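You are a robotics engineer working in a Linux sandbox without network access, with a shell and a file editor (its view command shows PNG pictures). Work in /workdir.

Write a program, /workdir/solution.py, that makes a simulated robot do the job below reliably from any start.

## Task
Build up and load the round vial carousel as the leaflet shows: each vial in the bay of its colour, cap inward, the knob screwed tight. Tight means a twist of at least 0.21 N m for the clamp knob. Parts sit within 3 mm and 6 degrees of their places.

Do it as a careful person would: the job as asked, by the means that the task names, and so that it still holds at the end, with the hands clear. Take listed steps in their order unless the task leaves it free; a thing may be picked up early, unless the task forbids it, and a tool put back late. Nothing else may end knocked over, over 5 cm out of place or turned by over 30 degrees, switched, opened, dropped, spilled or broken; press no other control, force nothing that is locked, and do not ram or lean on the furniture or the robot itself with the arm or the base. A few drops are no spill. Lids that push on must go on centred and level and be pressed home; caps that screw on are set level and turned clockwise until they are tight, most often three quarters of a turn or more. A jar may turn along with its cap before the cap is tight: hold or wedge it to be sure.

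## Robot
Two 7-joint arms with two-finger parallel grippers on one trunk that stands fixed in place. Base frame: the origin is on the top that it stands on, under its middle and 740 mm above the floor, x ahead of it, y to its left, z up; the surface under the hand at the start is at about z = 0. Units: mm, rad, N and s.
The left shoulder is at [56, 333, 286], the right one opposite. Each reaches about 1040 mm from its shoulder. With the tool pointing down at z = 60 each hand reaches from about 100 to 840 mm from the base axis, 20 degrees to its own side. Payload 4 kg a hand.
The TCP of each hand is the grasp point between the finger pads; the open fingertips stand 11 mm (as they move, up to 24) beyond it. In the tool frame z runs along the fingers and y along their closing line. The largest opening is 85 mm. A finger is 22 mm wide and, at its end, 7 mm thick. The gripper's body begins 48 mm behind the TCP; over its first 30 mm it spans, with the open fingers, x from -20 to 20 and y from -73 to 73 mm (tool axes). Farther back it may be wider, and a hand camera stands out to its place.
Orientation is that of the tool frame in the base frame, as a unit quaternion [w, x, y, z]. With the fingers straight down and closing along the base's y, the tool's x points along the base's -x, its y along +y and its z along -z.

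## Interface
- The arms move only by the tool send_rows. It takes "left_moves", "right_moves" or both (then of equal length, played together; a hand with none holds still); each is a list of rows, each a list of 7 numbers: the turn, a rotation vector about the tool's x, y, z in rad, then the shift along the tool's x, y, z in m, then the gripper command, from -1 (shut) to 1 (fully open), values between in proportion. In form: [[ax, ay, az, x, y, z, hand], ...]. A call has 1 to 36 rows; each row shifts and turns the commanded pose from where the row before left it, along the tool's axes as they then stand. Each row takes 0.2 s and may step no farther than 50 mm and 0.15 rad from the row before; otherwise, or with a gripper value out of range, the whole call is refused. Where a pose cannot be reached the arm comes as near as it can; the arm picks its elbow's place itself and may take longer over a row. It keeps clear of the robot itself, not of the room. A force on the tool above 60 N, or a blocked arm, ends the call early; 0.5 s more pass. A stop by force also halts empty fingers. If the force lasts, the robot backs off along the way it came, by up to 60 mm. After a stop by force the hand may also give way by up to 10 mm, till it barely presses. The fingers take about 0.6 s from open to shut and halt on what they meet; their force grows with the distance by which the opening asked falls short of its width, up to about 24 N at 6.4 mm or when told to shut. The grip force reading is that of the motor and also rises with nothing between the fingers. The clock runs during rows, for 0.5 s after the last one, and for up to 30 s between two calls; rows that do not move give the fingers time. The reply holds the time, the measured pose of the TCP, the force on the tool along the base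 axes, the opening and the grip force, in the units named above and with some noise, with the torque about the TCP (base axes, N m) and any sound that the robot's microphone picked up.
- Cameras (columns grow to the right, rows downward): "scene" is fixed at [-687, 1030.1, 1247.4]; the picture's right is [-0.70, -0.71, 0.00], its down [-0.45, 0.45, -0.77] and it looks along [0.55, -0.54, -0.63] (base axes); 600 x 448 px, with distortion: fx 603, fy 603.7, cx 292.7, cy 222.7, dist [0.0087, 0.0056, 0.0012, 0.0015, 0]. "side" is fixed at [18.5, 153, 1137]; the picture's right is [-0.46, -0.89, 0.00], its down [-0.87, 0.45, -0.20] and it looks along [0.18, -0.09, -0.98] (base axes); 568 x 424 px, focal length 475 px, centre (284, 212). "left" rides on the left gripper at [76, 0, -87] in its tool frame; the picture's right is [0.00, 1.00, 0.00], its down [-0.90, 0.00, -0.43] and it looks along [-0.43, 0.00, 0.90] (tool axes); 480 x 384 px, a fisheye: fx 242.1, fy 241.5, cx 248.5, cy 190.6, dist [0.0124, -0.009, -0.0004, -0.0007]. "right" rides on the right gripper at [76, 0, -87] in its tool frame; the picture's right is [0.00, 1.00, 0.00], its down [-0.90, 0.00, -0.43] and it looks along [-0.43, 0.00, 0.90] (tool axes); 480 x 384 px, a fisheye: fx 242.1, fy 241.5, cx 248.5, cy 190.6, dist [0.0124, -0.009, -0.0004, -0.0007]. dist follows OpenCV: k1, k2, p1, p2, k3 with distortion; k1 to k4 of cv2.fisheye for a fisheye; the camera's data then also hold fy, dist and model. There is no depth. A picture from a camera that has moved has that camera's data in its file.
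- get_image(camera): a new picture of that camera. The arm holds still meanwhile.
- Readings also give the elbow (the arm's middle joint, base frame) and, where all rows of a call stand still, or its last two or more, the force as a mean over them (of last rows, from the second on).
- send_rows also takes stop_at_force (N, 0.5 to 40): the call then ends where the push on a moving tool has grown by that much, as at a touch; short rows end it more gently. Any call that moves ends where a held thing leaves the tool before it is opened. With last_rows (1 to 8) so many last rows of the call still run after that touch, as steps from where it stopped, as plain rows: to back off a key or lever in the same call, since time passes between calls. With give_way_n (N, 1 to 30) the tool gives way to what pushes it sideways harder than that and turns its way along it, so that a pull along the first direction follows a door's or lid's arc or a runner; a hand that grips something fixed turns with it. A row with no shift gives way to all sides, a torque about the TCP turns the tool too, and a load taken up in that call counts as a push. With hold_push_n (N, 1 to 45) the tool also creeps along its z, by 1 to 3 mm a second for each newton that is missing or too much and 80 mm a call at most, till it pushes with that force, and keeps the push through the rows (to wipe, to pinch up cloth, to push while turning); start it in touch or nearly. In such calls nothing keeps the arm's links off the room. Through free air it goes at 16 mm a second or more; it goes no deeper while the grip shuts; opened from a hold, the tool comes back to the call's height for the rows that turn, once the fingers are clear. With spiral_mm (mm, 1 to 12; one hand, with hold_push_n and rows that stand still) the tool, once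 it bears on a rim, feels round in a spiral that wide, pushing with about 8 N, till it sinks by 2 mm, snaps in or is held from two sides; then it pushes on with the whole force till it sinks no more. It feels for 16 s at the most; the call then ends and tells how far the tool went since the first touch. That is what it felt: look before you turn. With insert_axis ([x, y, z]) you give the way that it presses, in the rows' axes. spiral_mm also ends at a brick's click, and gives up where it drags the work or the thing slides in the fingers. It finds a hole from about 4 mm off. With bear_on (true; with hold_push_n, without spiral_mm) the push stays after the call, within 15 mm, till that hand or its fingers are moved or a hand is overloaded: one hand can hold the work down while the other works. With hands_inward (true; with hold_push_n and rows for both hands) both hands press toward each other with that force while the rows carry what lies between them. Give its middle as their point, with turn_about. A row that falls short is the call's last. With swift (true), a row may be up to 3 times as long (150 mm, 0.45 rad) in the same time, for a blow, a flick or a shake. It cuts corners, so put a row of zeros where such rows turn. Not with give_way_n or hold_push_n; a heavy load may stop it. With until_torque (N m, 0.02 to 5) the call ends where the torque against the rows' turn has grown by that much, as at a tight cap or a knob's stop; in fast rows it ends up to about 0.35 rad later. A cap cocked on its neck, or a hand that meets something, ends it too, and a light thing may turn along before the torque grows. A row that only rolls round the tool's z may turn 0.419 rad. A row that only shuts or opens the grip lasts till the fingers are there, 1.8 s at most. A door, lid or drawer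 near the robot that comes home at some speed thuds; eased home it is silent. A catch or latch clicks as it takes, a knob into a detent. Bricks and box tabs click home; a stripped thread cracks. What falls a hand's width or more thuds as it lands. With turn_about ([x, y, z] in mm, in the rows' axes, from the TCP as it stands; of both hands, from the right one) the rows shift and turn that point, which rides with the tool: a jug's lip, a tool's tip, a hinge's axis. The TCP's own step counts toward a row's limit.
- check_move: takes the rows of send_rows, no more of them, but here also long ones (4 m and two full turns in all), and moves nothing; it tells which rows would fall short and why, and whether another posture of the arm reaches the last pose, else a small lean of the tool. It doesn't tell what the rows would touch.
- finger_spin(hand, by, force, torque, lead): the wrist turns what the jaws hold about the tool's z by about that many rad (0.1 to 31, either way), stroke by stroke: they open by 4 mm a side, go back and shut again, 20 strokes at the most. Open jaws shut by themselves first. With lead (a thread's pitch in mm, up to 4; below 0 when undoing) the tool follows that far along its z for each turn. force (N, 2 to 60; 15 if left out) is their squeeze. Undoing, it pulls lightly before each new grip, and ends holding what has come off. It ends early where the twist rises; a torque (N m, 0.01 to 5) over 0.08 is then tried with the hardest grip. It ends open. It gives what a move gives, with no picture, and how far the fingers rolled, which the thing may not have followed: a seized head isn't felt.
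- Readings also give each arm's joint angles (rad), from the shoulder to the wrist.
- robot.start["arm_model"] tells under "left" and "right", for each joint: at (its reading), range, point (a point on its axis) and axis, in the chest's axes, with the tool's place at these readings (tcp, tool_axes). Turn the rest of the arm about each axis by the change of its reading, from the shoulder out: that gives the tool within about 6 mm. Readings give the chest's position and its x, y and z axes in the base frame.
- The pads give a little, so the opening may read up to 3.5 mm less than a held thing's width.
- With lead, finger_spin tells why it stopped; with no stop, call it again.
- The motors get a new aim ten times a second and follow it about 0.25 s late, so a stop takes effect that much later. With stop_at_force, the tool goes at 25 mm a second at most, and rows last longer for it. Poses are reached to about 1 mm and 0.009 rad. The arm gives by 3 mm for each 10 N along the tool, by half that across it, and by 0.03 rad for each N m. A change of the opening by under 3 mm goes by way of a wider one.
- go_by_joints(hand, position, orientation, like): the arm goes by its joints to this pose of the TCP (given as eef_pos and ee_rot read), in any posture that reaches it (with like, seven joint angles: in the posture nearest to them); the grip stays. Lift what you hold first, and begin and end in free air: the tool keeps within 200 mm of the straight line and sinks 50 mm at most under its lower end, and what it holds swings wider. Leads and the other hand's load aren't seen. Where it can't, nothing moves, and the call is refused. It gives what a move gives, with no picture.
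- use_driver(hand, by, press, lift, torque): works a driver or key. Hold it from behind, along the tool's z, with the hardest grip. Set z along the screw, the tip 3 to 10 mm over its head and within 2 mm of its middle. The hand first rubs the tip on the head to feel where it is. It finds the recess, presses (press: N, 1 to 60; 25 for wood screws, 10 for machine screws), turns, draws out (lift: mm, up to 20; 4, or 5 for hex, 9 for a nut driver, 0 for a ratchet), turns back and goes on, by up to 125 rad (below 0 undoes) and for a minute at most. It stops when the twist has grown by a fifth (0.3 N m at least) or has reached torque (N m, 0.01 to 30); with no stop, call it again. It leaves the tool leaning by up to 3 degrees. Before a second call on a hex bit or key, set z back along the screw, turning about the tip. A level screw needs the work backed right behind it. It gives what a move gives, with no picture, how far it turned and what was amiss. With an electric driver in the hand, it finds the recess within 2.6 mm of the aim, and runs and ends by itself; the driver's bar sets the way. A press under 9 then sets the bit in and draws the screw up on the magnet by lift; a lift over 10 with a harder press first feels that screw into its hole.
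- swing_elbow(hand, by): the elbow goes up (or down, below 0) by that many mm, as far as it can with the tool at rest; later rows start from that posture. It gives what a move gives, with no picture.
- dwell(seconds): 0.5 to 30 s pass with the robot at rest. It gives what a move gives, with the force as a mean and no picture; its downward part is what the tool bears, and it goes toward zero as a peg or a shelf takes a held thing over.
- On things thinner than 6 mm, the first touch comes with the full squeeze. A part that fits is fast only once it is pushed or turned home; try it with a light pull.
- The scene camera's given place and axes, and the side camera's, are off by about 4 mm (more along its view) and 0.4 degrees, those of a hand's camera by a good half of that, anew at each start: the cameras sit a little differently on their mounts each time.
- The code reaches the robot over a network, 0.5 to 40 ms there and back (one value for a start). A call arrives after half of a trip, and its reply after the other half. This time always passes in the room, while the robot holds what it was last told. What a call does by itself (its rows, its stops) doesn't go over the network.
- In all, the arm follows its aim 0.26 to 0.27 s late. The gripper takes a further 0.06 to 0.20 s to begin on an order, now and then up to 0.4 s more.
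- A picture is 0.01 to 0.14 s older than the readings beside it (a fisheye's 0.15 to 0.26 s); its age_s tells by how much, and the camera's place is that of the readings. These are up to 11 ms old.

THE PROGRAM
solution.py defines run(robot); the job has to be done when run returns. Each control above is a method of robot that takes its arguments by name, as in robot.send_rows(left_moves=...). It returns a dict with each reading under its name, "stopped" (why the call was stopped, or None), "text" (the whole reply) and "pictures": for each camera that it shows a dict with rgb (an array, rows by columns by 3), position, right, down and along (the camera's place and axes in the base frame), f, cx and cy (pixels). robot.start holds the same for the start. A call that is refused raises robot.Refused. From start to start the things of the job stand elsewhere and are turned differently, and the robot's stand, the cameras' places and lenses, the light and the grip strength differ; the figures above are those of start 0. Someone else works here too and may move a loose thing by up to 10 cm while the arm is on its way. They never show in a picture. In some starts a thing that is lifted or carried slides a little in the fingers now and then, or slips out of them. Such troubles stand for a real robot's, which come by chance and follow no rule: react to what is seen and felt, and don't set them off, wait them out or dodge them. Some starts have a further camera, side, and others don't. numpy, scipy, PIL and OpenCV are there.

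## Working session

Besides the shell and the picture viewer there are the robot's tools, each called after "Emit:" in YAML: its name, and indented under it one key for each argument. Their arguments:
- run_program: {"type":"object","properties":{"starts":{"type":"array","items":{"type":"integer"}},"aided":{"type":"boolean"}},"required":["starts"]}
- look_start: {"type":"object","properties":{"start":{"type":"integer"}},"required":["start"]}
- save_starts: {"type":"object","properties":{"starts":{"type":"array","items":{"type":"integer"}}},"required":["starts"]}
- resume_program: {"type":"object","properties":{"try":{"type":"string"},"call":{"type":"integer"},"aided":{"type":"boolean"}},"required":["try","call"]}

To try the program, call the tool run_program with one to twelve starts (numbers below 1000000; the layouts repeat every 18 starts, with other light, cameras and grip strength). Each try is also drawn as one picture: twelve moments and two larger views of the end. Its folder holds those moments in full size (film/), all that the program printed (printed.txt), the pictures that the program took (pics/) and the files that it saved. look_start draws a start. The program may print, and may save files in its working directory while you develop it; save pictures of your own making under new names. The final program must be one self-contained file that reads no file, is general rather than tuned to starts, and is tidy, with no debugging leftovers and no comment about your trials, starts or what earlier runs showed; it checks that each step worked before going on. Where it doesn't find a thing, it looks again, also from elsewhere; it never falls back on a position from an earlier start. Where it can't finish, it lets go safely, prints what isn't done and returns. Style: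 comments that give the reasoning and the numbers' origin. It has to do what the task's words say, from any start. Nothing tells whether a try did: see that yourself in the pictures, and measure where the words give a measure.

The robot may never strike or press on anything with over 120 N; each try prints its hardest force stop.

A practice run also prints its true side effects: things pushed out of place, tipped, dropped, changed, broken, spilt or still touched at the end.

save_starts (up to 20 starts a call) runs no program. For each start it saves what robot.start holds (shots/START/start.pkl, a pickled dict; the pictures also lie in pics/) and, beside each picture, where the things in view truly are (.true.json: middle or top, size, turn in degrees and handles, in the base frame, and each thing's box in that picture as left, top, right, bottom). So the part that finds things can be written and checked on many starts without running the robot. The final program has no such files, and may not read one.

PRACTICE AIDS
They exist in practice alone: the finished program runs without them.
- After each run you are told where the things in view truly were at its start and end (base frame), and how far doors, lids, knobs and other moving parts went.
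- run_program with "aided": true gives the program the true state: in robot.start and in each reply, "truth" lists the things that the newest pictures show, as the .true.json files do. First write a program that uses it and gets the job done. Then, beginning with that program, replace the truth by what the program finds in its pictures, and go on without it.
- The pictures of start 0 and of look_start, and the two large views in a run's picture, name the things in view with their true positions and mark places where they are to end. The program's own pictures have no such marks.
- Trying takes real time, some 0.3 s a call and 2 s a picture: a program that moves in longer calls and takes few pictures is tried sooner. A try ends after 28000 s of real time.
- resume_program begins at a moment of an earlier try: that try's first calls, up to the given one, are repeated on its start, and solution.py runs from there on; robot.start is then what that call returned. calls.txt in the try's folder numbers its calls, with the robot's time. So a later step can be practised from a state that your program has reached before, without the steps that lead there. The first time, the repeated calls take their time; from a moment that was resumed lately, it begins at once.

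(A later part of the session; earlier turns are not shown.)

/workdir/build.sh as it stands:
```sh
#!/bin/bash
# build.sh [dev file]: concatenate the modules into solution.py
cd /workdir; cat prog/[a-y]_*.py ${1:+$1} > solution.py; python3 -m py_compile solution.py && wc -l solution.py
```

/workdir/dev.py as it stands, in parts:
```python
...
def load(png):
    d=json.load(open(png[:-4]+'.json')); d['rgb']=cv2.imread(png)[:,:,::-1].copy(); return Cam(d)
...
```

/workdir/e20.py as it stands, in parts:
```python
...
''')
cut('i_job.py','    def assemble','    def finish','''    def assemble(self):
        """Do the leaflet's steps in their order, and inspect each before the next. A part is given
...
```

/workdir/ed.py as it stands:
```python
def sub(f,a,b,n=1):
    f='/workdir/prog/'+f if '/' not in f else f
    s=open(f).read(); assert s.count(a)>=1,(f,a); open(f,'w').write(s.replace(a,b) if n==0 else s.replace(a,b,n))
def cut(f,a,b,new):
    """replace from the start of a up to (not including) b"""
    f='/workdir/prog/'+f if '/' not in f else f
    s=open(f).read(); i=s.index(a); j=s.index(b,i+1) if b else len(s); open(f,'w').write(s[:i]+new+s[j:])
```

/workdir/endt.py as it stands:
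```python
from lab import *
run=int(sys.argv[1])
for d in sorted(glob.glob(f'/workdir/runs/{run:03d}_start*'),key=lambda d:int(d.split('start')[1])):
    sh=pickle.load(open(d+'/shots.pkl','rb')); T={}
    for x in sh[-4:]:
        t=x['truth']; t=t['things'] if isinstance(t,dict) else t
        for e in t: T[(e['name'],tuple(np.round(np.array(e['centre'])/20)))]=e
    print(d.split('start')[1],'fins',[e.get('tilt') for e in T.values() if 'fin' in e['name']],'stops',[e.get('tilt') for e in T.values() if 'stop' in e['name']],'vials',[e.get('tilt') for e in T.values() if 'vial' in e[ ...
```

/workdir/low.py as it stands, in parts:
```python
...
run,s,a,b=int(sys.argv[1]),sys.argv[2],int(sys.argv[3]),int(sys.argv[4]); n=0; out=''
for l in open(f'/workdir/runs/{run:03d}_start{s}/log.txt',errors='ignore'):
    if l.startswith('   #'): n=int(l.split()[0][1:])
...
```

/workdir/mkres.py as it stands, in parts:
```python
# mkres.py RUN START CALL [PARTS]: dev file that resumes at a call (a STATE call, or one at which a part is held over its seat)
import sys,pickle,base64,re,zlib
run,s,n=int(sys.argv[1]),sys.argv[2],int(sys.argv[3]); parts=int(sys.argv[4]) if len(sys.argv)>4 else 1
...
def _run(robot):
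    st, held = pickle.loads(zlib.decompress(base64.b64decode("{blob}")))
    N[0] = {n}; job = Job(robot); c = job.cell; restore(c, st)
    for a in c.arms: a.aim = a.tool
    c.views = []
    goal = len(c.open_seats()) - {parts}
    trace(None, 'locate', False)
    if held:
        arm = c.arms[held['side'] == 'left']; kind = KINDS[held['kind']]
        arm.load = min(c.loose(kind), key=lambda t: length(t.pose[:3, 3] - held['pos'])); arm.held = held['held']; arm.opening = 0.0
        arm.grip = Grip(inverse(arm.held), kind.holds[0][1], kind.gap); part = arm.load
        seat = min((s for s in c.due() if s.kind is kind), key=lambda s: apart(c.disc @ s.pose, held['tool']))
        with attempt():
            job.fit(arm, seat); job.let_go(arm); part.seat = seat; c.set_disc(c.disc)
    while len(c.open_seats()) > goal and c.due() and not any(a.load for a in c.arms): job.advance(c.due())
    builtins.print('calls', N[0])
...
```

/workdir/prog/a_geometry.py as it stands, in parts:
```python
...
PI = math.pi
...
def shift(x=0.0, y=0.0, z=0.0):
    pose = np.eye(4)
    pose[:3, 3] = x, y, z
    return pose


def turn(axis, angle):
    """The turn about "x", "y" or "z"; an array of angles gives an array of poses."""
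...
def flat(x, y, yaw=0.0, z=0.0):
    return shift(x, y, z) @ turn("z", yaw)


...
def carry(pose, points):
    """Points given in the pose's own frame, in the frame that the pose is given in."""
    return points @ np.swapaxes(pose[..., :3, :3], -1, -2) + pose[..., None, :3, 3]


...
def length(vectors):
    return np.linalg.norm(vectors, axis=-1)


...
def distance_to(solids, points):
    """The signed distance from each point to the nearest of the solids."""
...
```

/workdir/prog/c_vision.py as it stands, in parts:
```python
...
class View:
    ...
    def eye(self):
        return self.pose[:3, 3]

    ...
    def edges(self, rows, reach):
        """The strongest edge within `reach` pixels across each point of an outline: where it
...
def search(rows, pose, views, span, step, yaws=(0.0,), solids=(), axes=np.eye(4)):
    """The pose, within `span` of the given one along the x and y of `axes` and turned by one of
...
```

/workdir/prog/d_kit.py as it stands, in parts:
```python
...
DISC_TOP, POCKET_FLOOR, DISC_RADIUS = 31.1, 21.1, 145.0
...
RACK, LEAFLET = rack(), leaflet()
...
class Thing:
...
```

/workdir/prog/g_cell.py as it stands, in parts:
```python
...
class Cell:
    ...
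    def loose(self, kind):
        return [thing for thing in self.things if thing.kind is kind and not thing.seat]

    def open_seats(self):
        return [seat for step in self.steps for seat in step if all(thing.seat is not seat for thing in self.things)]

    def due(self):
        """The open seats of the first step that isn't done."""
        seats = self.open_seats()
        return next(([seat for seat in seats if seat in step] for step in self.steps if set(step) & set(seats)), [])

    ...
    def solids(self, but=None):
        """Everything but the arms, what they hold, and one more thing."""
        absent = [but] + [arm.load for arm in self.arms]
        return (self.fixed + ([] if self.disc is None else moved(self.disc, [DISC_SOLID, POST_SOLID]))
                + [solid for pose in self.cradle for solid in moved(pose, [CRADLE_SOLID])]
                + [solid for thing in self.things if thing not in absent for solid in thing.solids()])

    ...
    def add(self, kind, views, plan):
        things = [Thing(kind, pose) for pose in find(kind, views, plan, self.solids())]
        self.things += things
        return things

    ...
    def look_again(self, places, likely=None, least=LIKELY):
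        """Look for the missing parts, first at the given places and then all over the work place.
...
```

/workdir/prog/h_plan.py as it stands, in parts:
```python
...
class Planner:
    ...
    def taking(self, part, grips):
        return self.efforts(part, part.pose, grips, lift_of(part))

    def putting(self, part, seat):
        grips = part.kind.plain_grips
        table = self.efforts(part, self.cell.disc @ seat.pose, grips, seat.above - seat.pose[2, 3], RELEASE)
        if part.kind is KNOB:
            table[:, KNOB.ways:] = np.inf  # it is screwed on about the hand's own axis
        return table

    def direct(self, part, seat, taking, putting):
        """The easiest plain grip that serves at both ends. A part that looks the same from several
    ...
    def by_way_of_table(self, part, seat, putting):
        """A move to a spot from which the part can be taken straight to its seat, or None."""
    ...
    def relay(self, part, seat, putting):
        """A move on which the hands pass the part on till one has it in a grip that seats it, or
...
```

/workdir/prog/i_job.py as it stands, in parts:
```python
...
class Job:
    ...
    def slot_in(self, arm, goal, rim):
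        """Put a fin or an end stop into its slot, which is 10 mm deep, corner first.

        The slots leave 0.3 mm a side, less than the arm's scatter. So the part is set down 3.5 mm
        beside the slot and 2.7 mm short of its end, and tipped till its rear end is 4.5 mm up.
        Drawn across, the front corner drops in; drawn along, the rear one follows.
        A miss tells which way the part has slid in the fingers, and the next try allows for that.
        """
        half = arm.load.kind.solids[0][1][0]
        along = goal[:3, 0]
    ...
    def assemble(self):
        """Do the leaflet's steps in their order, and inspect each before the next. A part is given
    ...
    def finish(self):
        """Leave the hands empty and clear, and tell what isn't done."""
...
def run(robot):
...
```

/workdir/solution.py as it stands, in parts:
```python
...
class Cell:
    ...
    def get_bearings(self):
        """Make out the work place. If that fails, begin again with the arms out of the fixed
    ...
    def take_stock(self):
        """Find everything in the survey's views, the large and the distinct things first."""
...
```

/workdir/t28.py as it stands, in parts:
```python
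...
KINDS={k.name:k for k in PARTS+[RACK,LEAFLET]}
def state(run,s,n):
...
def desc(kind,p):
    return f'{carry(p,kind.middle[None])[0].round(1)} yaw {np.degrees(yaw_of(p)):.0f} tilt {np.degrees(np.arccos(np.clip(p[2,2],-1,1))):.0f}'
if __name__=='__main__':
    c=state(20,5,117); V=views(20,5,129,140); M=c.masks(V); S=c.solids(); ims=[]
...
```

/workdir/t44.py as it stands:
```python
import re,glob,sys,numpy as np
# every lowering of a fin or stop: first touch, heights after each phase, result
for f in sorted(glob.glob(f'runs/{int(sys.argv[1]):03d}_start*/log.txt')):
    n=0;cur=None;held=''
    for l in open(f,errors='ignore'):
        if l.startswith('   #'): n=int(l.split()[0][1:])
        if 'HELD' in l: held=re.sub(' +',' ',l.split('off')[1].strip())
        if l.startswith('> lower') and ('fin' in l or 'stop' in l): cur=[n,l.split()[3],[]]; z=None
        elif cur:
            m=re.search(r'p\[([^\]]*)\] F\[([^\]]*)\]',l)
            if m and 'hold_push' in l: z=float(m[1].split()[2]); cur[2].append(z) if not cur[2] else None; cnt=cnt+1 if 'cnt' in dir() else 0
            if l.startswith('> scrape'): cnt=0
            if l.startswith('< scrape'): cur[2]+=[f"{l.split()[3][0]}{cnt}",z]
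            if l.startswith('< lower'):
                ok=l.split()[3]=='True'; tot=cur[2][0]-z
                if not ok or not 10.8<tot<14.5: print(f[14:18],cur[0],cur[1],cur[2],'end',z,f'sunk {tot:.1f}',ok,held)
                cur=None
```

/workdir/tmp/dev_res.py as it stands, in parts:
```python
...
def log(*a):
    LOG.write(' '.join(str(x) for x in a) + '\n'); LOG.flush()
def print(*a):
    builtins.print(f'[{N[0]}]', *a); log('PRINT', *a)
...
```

```bash
cd /workdir && export OMP_NUM_THREADS=1 OPENBLAS_NUM_THREADS=1; cat > t55.py <<'EOF'
# how often a dropped part lies where no plan exists
from t28 import *
import re
from multiprocessing import Pool
def moves(run,s):
    out=[]
    for l in open(f'/workdir/runs/{run:03d}_start{s}/log.txt',errors='ignore'):
        if l.startswith('STATE'):
            m=re.search(r'STATE (\d+) t\d+ Move\(([a-z ]+)\[([^\]]*)\](\S*) .*-> (.*)\)',l)
            if not m[4]: out.append((run,s,int(m[1]),m[2],[float(x) for x in m[3].split()][:3],m[5]))
    return out
def one(x):
    seed,(run,s,n,name,pos,seatname)=x; rng=np.random.default_rng(seed)
    c=state(run,s,n); kind=KINDS[name]; P=Planner(c)
    part=min(c.loose(kind),key=lambda t:length(t.pose[:3,3]-pos)); seat=[q for q in c.due() if q.name==seatname]
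    if not seat: return None
    goal=(c.disc@seat[rng.integers(len(seat))].pose)[:3,3]; S=c.solids(part)
    atts={'fin':[turn('x',PI/2),turn('x',-PI/2)],'end stop':[turn('x',PI/2),np.eye(4)],'collar':[np.eye(4),turn('x',PI/2)],'spider':[np.eye(4)],'knob':[np.eye(4),turn('x',PI/2),turn('x',PI)]}.get(name,[np.eye(4)])
    for _ in range(200):
        xy=(np.array(pos)+(goal-pos)*rng.uniform(0.1,1))[:2]+rng.normal(0,25,2); k=rng.integers(len(atts))
        pose=flat(*xy,rng.uniform(0,2*PI))@atts[k]@shift(*-kind.middle); pose=shift(z=-Thing(kind,pose).lowest)@pose
        z=DISC_TOP if length(xy-c.disc[:2,3])<140 else 14 if distance_to(c.loose(RACK)[0].solids(),np.r_[xy,5])<-3 else 0
        pose=shift(z=z)@pose
        if distance_to(S,carry(pose,np.r_[kind.edges[:,:3],kind.core])).min()>-0.3: break
    else: return None
    part.pose,part.fallen=pose,True
    seats=c.due(); others=[t for t in c.loose(kind) if t is not part]; t=time.time()
    ok=None
    for q in [q for q in seats if q.kind is kind]:
        pt=P.putting(part,q); m=P.direct(part,q,P.taking(part,kind.plain_grips),pt)
        ok=m if m.cost<50 else P.by_way_of_table(part,q,pt) or P.relay(part,q,pt)
        if ok: break
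    can=np.isfinite(P.taking(part,kind.odd_grips)).sum()
    return name,k,z,bool(ok),can,f'{run}/{s} #{n} {name} {desc(kind,pose)} grips {can} cpu {time.time()-t:.0f}',(run,s,n,pos,pose)
if __name__=='__main__':
    M=[m for s in (1002,1029,1057,2001,2002,2003,2004,2006,1051,2000) for m in moves(28,s) if re.search(sys.argv[1],m[3])]
    rng=np.random.default_rng(0); J=[(k,M[rng.integers(len(M))]) for k in range(int(sys.argv[2]))]
    R=[r for r in Pool(2).map(one,J,1) if r]; pickle.dump(R,open('tmp/reach_'+sys.argv[1][:3]+'.pkl','wb'))
    for key in sorted({r[:3] for r in R}):
        G=[r for r in R if r[:3]==key]; print(key,len(G),'no plan',sum(not r[3] for r in G),'of them no grip',sum(not r[3] and not r[4] for r in G))
    for r in [r for r in R if not r[3]][:25]: print(r[5])
EOF
time timeout 500 python3 t55.py fin 160
```

```text
('fin', np.int64(0), 0) 23 no plan 0 of them no grip 0
('fin', np.int64(0), 14) 6 no plan 0 of them no grip 0
('fin', np.int64(0), 31.1) 50 no plan 1 of them no grip 1
('fin', np.int64(1), 0) 20 no plan 0 of them no grip 0
('fin', np.int64(1), 14) 4 no plan 0 of them no grip 0
('fin', np.int64(1), 31.1) 57 no plan 0 of them no grip 0
28/1057 #123 fin [405.7  13.9  32.6] yaw -43 tilt 90 grips 0 cpu 1
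real	1m27.924s
user	2m49.735s
sys	0m2.789s
```

```bash
cd /workdir && export OMP_NUM_THREADS=1 OPENBLAS_NUM_THREADS=1; python3 - <<'EOF'
import pickle
print([k for k in pickle.load(open('/workdir/runs/028_start2005/states.pkl','rb')) if 370<k<420])
s=open('mkres.py').read()
s=s.replace("    while len(c.open_seats())","    if {os.environ.get('PLACE')}: c.look_again([np.array({os.environ.get('PLACE')}, float)])\n    while len(c.open_seats())").replace("import sys,","import os,sys,")
open('mkres.py','w').write(s)
EOF
PLACE="(245,329,0)" python3 mkres.py 28 2005 385 1 && ./build.sh tmp/dev_res.py; sed -n 383,388p runs/028_start2005/calls.txt | cut -c1-150; (python3 t55.py "stop" 100 > tmp/r1.txt 2>&1;  python3 t55.py "vial" 50 > tmp/r2.txt 2>&1; python3 t55.py "collar|spider|knob" 100 > tmp/r3.txt 2>&1) > /dev/null 2>&1 &
```

```text
[371, 385, 409]
2526 solution.py
383 700.0 s send_rows
384 703.0 s go_by_joints
385 705.0 s dwell
386 713.3 s go_by_joints
387 714.4 s dwell
388 714.4 s get_image
```

Emit:
resume_program:
  try: "028_start2005"
  call: 385
  aided: true

```text
start 2005: the program ran to its end; ended at 905 s after 84 calls; force stops 0; side effects: none; picture: runs/029_start2005/film.png
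truly, at the start (base frame, mm): bay fin middle [233.0, 456.0, 22.0], turned -90.0 degrees; bay fin middle [267.0, 456.0, 22.0], turned -90.0 degrees; bay fin middle [301.0, 456.0, 22.0], turned -90.0 degrees; bay fin middle [335.0, 456.0, 22.0], turned -90.0 degrees; bay fin middle [369.0, 456.0, 22.0], turned -90.0 degrees; bay fin middle [403.0, 456.0, 22.0], turned -90.0 degrees; bay fin middle [437.0, 456.0, 22.0], turned -90.0 degrees; bay fin middle [471.0, 456.0, 22.0], turned -90.0 degrees; end stop middle [161.0, 363.0, 17.0], turned 168.0 degrees; end stop middle [151.0, 251.0, 17.0], turned 146.0 degrees; end stop middle [104.0, 426.0, 17.0], turned 126.0 degrees; end stop middle [555.0, 451.0, 17.0], turned 31.0 degrees; orange cap vial middle [290.0, -63.0, 27.0], turned -172.0 degrees; purple cap vial middle [189.0, -78.0, 27.0], turned 8.0 degrees; teal cap vial middle [340.0, -56.0, 27.0], turned -172.0 degrees; pink cap vial middle [238.0, -71.0, 27.0], turned 8.0 degrees
truly, at the end (base frame, mm): bay fin middle [255.0, 199.0, 38.0], turned 178.0 degrees; bay fin middle [252.0, 133.0, 38.0], turned 178.0 degrees; bay fin middle [322.0, 263.0, 38.0], turned 88.0 degrees; bay fin middle [388.0, 260.0, 38.0], turned 88.0 degrees; bay fin middle [316.0, 65.0, 38.0], turned -92.0 degrees; bay fin middle [382.0, 63.0, 38.0], turned -92.0 degrees; bay fin middle [450.0, 127.0, 38.0], turned -2.0 degrees; bay fin middle [452.0, 193.0, 38.0], turned -2.0 degrees; end stop middle [161.0, 363.0, 17.0], turned 168.0 degrees; end stop middle [151.0, 251.0, 17.0], turned 146.0 degrees; end stop middle [104.0, 426.0, 17.0], turned 126.0 degrees; end stop middle [555.0, 451.0, 17.0], turned 31.0 degrees; orange cap vial middle [290.0, -63.0, 27.0], turned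 -172.0 degrees; purple cap vial middle [189.0, -78.0, 27.0], turned 8.0 degrees; teal cap vial middle [340.0, -56.0, 27.0], turned -172.0 degrees; pink cap vial middle [238.0, -71.0, 27.0], turned 8.0 degrees
calls 469
calls 469 robot time 905 real 344
```

```bash
cd /workdir; cat tmp/r1.txt tmp/r2.txt tmp/r3.txt; python3 t44.py 28 | cut -c1-260 | head -50; python3 endt.py 28
```

```text
('end stop', np.int64(0), 0) 23 no plan 0 of them no grip 0
('end stop', np.int64(0), 14) 1 no plan 0 of them no grip 0
('end stop', np.int64(0), 31.1) 8 no plan 1 of them no grip 1
('end stop', np.int64(1), 0) 30 no plan 0 of them no grip 0
('end stop', np.int64(1), 31.1) 22 no plan 0 of them no grip 0
28/2002 #481 end stop [259.3  61.1  36.8] yaw 172 tilt 90 grips 0 cpu 1
('orange vial', np.int64(0), 0) 8 no plan 0 of them no grip 0
('orange vial', np.int64(0), 31.1) 3 no plan 0 of them no grip 0
('pink vial', np.int64(0), 0) 4 no plan 0 of them no grip 0
('pink vial', np.int64(0), 31.1) 3 no plan 0 of them no grip 0
('purple vial', np.int64(0), 0) 9 no plan 0 of them no grip 0
('purple vial', np.int64(0), 31.1) 5 no plan 0 of them no grip 0
('teal vial', np.int64(0), 0) 7 no plan 0 of them no grip 0
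('teal vial', np.int64(0), 31.1) 8 no plan 1 of them no grip 1
28/2002 #532 teal vial [359.1 -21.5  46.1] yaw 110 tilt 0 grips 0 cpu 2
('collar', np.int64(0), 0) 7 no plan 0 of them no grip 0
('collar', np.int64(0), 31.1) 9 no plan 0 of them no grip 0
('collar', np.int64(1), 0) 6 no plan 0 of them no grip 0
('collar', np.int64(1), 31.1) 8 no plan 0 of them no grip 0
('knob', np.int64(0), 0) 3 no plan 0 of them no grip 0
('knob', np.int64(0), 31.1) 5 no plan 2 of them no grip 2
('knob', np.int64(1), 0) 4 no plan 0 of them no grip 0
('knob', np.int64(1), 31.1) 5 no plan 2 of them no grip 2
('knob', np.int64(2), 0) 4 no plan 0 of them no grip 0
('knob', np.int64(2), 31.1) 3 no plan 2 of them no grip 2
('spider', np.int64(0), 0) 29 no plan 0 of them no grip 0
28/1051 #964 knob [387.2 193.7  41.1] yaw 53 tilt 180 grips 0 cpu 1
28/2003 #774 knob [312.6  35.9  42.1] yaw 42 tilt 0 grips 0 cpu 2
28/2000 #863 knob [253.7 213.8  42.1] yaw 122 tilt 0 grips 0 cpu 2
28/1051 #964 knob [332.8 127.8  46.6] yaw 50 tilt 90 grips 0 cpu 1
28/2001 #820 knob [295.3  25.3  41.1] yaw 129 tilt 180 grips 0 cpu 2
28/1051 #964 knob [391.8 119.9  46.6] yaw 13 tilt 90 grips 0 cpu 1
1002 55 fin [68.2, 'T6', 65.9, 'T4', 60.3] end 58.3 sunk 9.9 True [ 0.2 -0.4 0.5] tilt 0 yaw 0
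1002 95 fin [67.7, 'T4', 64.0, 'T2', 59.6] end 57.4 sunk 10.3 True [-0.4 0.4 -0.4] tilt 0 yaw 0
1002 131 fin [68.0, 'T4', 64.1, 'T2', 59.9] end 58.0 sunk 10.0 True [ 0.7 -0.4 0.2] tilt 0 yaw 0
1002 168 fin [67.8, 'T3', 65.3, 'T4', 59.7] end 57.8 sunk 10.0 True [ 0.2 0. -0.2] tilt 0 yaw 0
1002 216 fin [70.1, 'T4', 67.8, 'T7', 62.1] end 59.8 sunk 10.3 True [ 0.3 -0.2 0.1] tilt 0 yaw 0
1002 256 fin [68.1, 'T6', 65.5, 'T4', 60.0] end 58.0 sunk 10.1 True [ 0.2 -0.1 0.2] tilt 0 yaw 0
1002 296 fin [68.8, 'T3', 66.3, 'T3', 60.8] end 59.0 sunk 9.8 True [ 0.3 -0.4 0.4] tilt 0 yaw 0
1002 333 fin [68.7, 'T5', 66.6, 'T7', 60.8] end 58.6 sunk 10.1 True [ 1.2 0.3 -0.1] tilt 0 yaw 0
1002 388 end [68.2, 'T6', 62.7, 'T2', 60.5] end 58.3 sunk 9.9 True [ 1.8 -0.6 -0. ] tilt 0 yaw 0
1002 426 end [67.5, 'T4', 65.3, 'T5', 59.7] end 57.6 sunk 9.9 True [-0. -0. 0.5] tilt 0 yaw 0
1002 466 end [68.1, 'T4', 63.5, 'T2', 60.3] end 58.3 sunk 9.8 True [ 0.1 -0.1 0.1] tilt 0 yaw 0
1002 593 end [69.6, 'T3', 63.2] end 59.5 sunk 10.1 True [ 1.4 -0.2 0.7] tilt 0 yaw 0
1004 64 fin [68.2, 'T4', 65.4, 'T4', 60.4] end 57.9 sunk 10.3 True [-0.1 -0.2 0. ] tilt 0 yaw 0
1004 102 fin [68.3, 'T5', 65.7, 'T3', 60.3] end 58.5 sunk 9.8 True [-0.1 0.3 0.2] tilt 0 yaw 0
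1004 199 fin [74.4, 'T6', 70.3, 'T6', 65.7] end 63.7 sunk 10.7 True [-2.9 0.1 -4.7] tilt 2 yaw 0
1004 245 fin [68.1, 'T6', 65.5, 'T3', 59.8] end 58.0 sunk 10.1 True [-0.3 0. 0.3] tilt 0 yaw 0
1004 295 fin [68.3, 'T4', 66.0, 'T5', 60.0] end 58.5 sunk 9.8 True [-0.5 -0.3 0.2] tilt 0 yaw 0
1004 338 fin [67.9, 'T5', 65.4, 'T3', 59.8] end 57.7 sunk 10.2 True [ 0.5 -0.2 0.2] tilt 0 yaw 0
1004 375 fin [81.8, 'F8', 83.3] end 83.3 sunk -1.5 False [ 2.8 -0.4 -12.8] tilt 0 yaw 1
1004 394 fin [81.7, 'T4', 79.2, 'T3', 73.4] end 71.6 sunk 10.1 True [-1.3 -0.2 -0.2] tilt 1 yaw 0
1004 431 fin [70.1, 'T5', 64.5, 'T2', 62.1] end 59.9 sunk 10.2 True [2. 0.1 0.1] tilt 0 yaw 0
1004 482 end [68.6, 'T14', 60.9] end 58.7 sunk 9.9 False [ 1.2 -0.3 -0.4] tilt 0 yaw 0
1004 510 end [68.7, 'T2', 61.0] end 58.6 sunk 10.1 True [ 1. -0.1 -4.8] tilt 0 yaw 1
1004 543 end [70.1, 'T6', 63.6] end 59.9 sunk 10.2 True [ 0.8 -0.2 0.5] tilt 1 yaw 0
1004 579 end [68.5, 'T5', 66.8, 'T4', 60.7] end 58.6 sunk 9.9 True [ 2.1 -0.2 -0.3] tilt 0 yaw 0
1004 622 end [68.0, 'T4', 65.9, 'T5', 60.0] end 58.1 sunk 9.9 True [-0.2 0.1 -0.1] tilt 0 yaw 0
1029 62 fin [69.1, 'T6', 61.3] end 59.2 sunk 9.9 True [ 1.1 -0.5 0.2] tilt 0 yaw 0
1029 99 fin [68.1, 'T5', 60.2] end 58.1 sunk 10.0 True [1.6 0.6 0.4] tilt 0 yaw 0
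1029 135 fin [68.0, 'T4', 65.6, 'T3', 60.0] end 58.1 sunk 9.9 True [ 0.8 -0.4 0.6] tilt 0 yaw 0
1029 173 fin [68.6, 'T5', 66.4, 'T3', 60.7] end 58.6 sunk 10.0 True [1. 0.1 0.2] tilt 0 yaw 1
1029 222 fin [68.4, 'T3', 63.7, 'T2', 60.2] end 58.3 sunk 10.1 True [1.4 0.4 0.1] tilt 0 yaw 0
1029 257 fin [68.5, 'T4', 66.2, 'T4', 60.4] end 58.4 sunk 10.1 True [ 0.2 0.5 -0.1] tilt 0 yaw 1
1029 298 fin [70.2, 'T7', 67.5, 'T4', 61.4] end 60.0 sunk 10.2 True [ 0.5 0.3 -0. ] tilt 0 yaw 0
1029 338 fin [69.9, 'T4', 66.2, 'T2', 61.7] end 60.0 sunk 9.9 True [-0.6 0.4 0.2] tilt 0 yaw 0
1029 389 end [67.5, 'T6', 64.7, 'T3', 59.3] end 57.4 sunk 10.1 True [-0.1 -0. -0.4] tilt 0 yaw 0
1029 431 end [69.5, 'T6', 66.1, 'T2', 60.7] end 59.6 sunk 9.9 True [-0.6 -0.1 1. ] tilt 1 yaw 0
1029 475 end [69.5, 'T4', 66.4, 'T4', 60.8] end 59.6 sunk 9.9 True [-2.1 -0. 0.2] tilt 0 yaw 0
1029 534 end [67.6, 'T3', 65.2, 'T4', 59.4] end 57.5 sunk 10.1 True [ 0.6 -0.1 -0.4] tilt 0 yaw 0
1051 61 fin [72.4, 'T4', 68.4, 'T2', 64.0] end 62.1 sunk 10.3 True [ 0.4 -0. -3.9] tilt 0 yaw 0
1051 96 fin [67.6, 'F9', 69.5] end 69.5 sunk -1.9 False [4.5 0.1 0.2] tilt 0 yaw 0
1051 116 fin [67.8, 'T3', 64.2, 'T2', 59.7] end 57.4 sunk 10.4 True [-0.2 -0.3 -0.6] tilt 3 yaw 0
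1051 152 fin [68.9, 'T4', 68.3, 'T4', 60.7] end 58.8 sunk 10.1 True [-0. -0.4 -0.2] tilt 0 yaw 0
1051 191 fin [68.3, 'T5', 65.5, 'T3', 60.5] end 58.3 sunk 10.0 True [1. 0.1 0.4] tilt 0 yaw 0
1051 298 fin [72.0, 'T5', 69.3, 'T3', 64.3] end 62.0 sunk 10.0 True [-0.9 0.2 -3.8] tilt 1 yaw 0
1051 337 fin [68.2, 'F7', 70.2] end 70.2 sunk -2.0 False [ 4.2 0.2 -0. ] tilt 0 yaw 0
1051 355 fin [68.0, 'T3', 65.1, 'T2', 60.1] end 58.1 sunk 9.9 True [ 0.5 0. -0.1] tilt 3 yaw 0
1051 391 fin [69.8, 'T4', 67.6, 'T4', 62.0] end 59.7 sunk 10.1 True [ 0.6 -0.4 -0.1] tilt 0 yaw 0
1051 429 fin [71.6, 'T4', 69.1, 'T5', 64.1] end 61.2 sunk 10.4 True [ 1.1 0.1 -0. ] tilt 0 yaw 0
1051 481 end [69.5, 'T5', 67.4, 'T3', 61.7] end 59.5 sunk 10.0 True [ 0.8 -0.1 0.1] tilt 0 yaw 0
1051 523 end [70.8, 'T4', 64.3, 'T2', 61.8] end 60.5 sunk 10.3 True [ 1.4 -0.4 0.7] tilt 1 yaw 0
1002 fins [5, 5, 0, 0, 5, 0, 5, 5] stops [0, 0, 0, 0] vials [90, 90, 90, 90]
1004 fins [5, 5, 5, 5, 0, 3, 5, 5] stops [0, 0, 0, 0] vials [90, 90, 90, 90]
1029 fins [4, 5, 5, 5, 5, 5, 5, 5] stops [0, 0, 0, 0] vials [90, 90, 90, 90]
1051 fins [5, 5, 5, 5, 5, 5, 5, 4] stops [0, 0, 0, 0] vials [90, 90, 90, 90]
1057 fins [3, 0, 5, 5, 2, 0, 0, 0] stops [0, 0, 0, 0] vials [90, 90, 90, 90]
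2000 fins [5, 4, 5, 5, 5, 5, 5, 5] stops [0, 0, 0, 0] vials [90, 90, 90, 90]
2001 fins [5, 5, 0, 5, 5, 5, 0, 0] stops [0, 0, 0, 0] vials [90, 90, 90, 90]
2002 fins [4, 0, 5, 5, 3, 5, 4, 0] stops [0, 0, 0, 0] vials [90, 90, 90, 90]
2003 fins [5, 5, 5, 5, 5, 0, 0, 0] stops [0, 0, 0, 0] vials [90, 90, 90, 90]
2004 fins [0, 3, 5, 4, 5, 5, 5, 5] stops [0, 0, 0, 0] vials [90, 90, 90, 90]
2005 fins [90, 0, 0, 0, 0, 0, 0, 0] stops [0, 0, 0, 0] vials [90, 90, 90, 90]
2006 fins [5, 5, 5, 5, 5, 5, 5, 5] stops [0, 0, 0, 0] vials [90, 90, 90, 90]
```

```bash
cd /workdir && for s in 1002 1004 1029 1051 1057 2000 2001 2002 2003 2004 2006; do grep finger_spin runs/028_start$s/log.txt | tail -1 | sed -E 's/.*(p\[[^]]*\]).*(\| fingers rolled.*)/\1 \2/' | cut -c1-330; done; grep -h "INSPECT knob" runs/028_start*/log.txt | tr -s ' ' | head -12; python3 - <<'EOF'
import re,glob,ast,collections
src=''.join(open(f).read() for f in sorted(glob.glob('/workdir/prog/[a-y]_*.py')))
tree=ast.parse(src); defs=set()
for n in ast.walk(tree):
    if isinstance(n,(ast.FunctionDef,ast.ClassDef)): defs.add(n.name)
    if isinstance(n,ast.Name) and isinstance(n.ctx,ast.Store): defs.add(n.id)
    if isinstance(n,ast.Attribute) and isinstance(n.ctx,ast.Store): defs.add(n.attr)
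    if isinstance(n,(ast.Import,ast.ImportFrom)): defs|={a.asname or a.name for a in n.names}
use=collections.Counter()
for n in ast.walk(tree):
    if isinstance(n,ast.Name) and isinstance(n.ctx,ast.Load): use[n.id]+=1
    if isinstance(n,ast.Attribute) and isinstance(n.ctx,ast.Load): use[n.attr]+=1
print('unused',[d for d in defs if not use[d] and not d.startswith('__')])
for f in ast.walk(tree):
    if isinstance(f,ast.FunctionDef):
        loads={n.id for n in ast.walk(f) if isinstance(n,ast.Name) and isinstance(n.ctx,ast.Load)}
        st={n.id for n in ast.walk(f) if isinstance(n,ast.Name) and isinstance(n.ctx,ast.Store)}|{a.arg for a in f.args.args}
        u=[x for x in st-loads if x not in('_','self')]
        if u: print(f.name,u)
print(max(map(len,src.split('\n'))), [l for l in src.split('\n') if len(l)>120])
print([l.strip() for l in src.split('\n') if re.search(r'\b(trial|tried|runs?|start \d|earlier|debug|TODO|pickle|open\()',l)])
EOF
```

```text
p[351.6 464.6  99.1] | fingers rolled: 5.428 | strokes: 4 | stopped: the twist at the wrist rose to the torque asked for
p[351.8  62.4  97.4] | fingers rolled: 10.996 | strokes: 6 | stopped: the twist at the wrist rose to the torque asked for
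p[351.3 113.8  99. ] | fingers rolled: 10.996 | strokes: 6 | stopped: the twist at the wrist rose to the torque asked for
p[351.7 163.   95.4] | fingers rolled: 11.432 | strokes: 6 | stopped: the twist at the wrist rose to the torque asked for
p[351.7  63.6  96.1] | fingers rolled: 6.946 | strokes: 5 | stopped: the twist at the wrist rose to the torque asked for
p[350.9 163.   99.1] | fingers rolled: 7.383 | strokes: 5 | stopped: the twist at the wrist rose to the torque asked for
p[352.6 112.1 100. ] | fingers rolled: 10.978 | strokes: 6 | stopped: the twist at the wrist rose to the torque asked for
p[352.9  63.4  98. ] | fingers rolled: 6.946 | strokes: 5 | stopped: the twist at the wrist rose to the torque asked for
p[352.3  64.3  98.4] | fingers rolled: 10.996 | strokes: 6 | stopped: the twist at the wrist rose to the torque asked for
p[351.   62.6  98.6] | fingers rolled: 10.996 | strokes: 6 | stopped: the twist at the wrist rose to the torque asked for
p[351.6  63.4  99.1] | fingers rolled: 10.996 | strokes: 6 | stopped: the twist at the wrist rose to the torque asked for
 INSPECT knob [352.2 464.7 62.7 0.3]~2 0.54
 INSPECT knob [352.4 63. 62.7 0.7]~2 0.54
 INSPECT knob [351.6 115.5 63.1 -0.3]~2 0.59
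 INSPECT knob [352.8 164. 63.2 0.4]~2 0.53
 INSPECT knob [352.1 62.9 63.6 -0.4]~2 0.60
 INSPECT knob [352. 162.8 63.3 -0.6]~2 0.56
 INSPECT knob [352.7 112.2 62.9 -0.1]~2 0.55
 INSPECT knob [352.4 63.9 63. -1.2]~2 0.54
 INSPECT knob [351.1 64.4 63.1 -0.3]~3 0.58
 INSPECT knob [351. 64.2 62.8 0.7]~2 0.51
 INSPECT knob [350.4 64.2 62.8 -0.7] 0.59
unused ['run', '_']
120 []
['Many of these run only 3 mm apart, and are told apart by which side is the bright disc."""', '"""Black and round; it may be taken from any side, of which eight are tried."""', 'its shade are then tried at every place and turn.', 'runs along the far one, and lockers 330 mm deep stand 100 mm from the left one."""', 'The `likely` poses are always tried, and so are slots and seats, which count for more."""', 'def run(robot):']
```

```bash
cd /workdir && cat > e21.py <<'EOF'
from ed import *
cut('i_job.py','def run(robot)',None,'''def run(robot):
    job = Job(robot)
    try:
        job.cell.get_bearings()
        job.cell.take_stock()
        job.assemble()
    except Exception as trouble:  # whatever has gone wrong, the hands are still emptied and drawn back
        print(f"Giving up: {trouble}")
    job.finish()
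''')
EOF
python3 e21.py; ./build.sh; tail -30 solution.py; grep -c "log(\|pickle" solution.py; cp solution.py tmp/final_v1.py; ls runs | sed 's/.*start//' | sort -n | uniq | tr '\n' ' '; ps aux | grep -c "t55\|bench"
```

```text
2392 solution.py
                raise Trouble(f"the {seats[0].name} could not be put in its place")
            if any(cell.loose(seat.kind) for seat in seats):
                self.advance(seats)
            elif not cell.look_again([]):
                raise Trouble(f"no {seats[0].kind.name} was found")
            if not set(seats) & set(cell.open_seats()):
                cell.inspect(next(step for step in cell.steps if seats[0] in step))
            in_vain, since = (in_vain + 1, since) if len(cell.open_seats()) >= left else (0, readings["time"])

    def finish(self):
        """Leave the hands empty and clear, and tell what isn't done."""
        cell = self.cell
        with attempt():
            self.empty_hands()
        for arm in cell.arms if cell.things else []:
            with attempt():
                cell.park(arm)
        left = [seat.name for seat in cell.open_seats()]
        print(f"Not done: {', '.join(left)}." if left else "The carousel is loaded and its knob is tight.")


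def run(robot):
    job = Job(robot)
    try:
        job.cell.get_bearings()
        job.cell.take_stock()
        job.assemble()
    except Exception as trouble:  # whatever has gone wrong, the hands are still emptied and drawn back
        print(f"Giving up: {trouble}")
    job.finish()
2
0 1 2 3 4 5 6 7 8 9 10 11 12 13 14 15 16 17 21 22 1001 1002 1004 1008 1013 1029 1046 1048 1051 1053 1054 1057 2000 2001 2002 2003 2004 2005 2006 1
```

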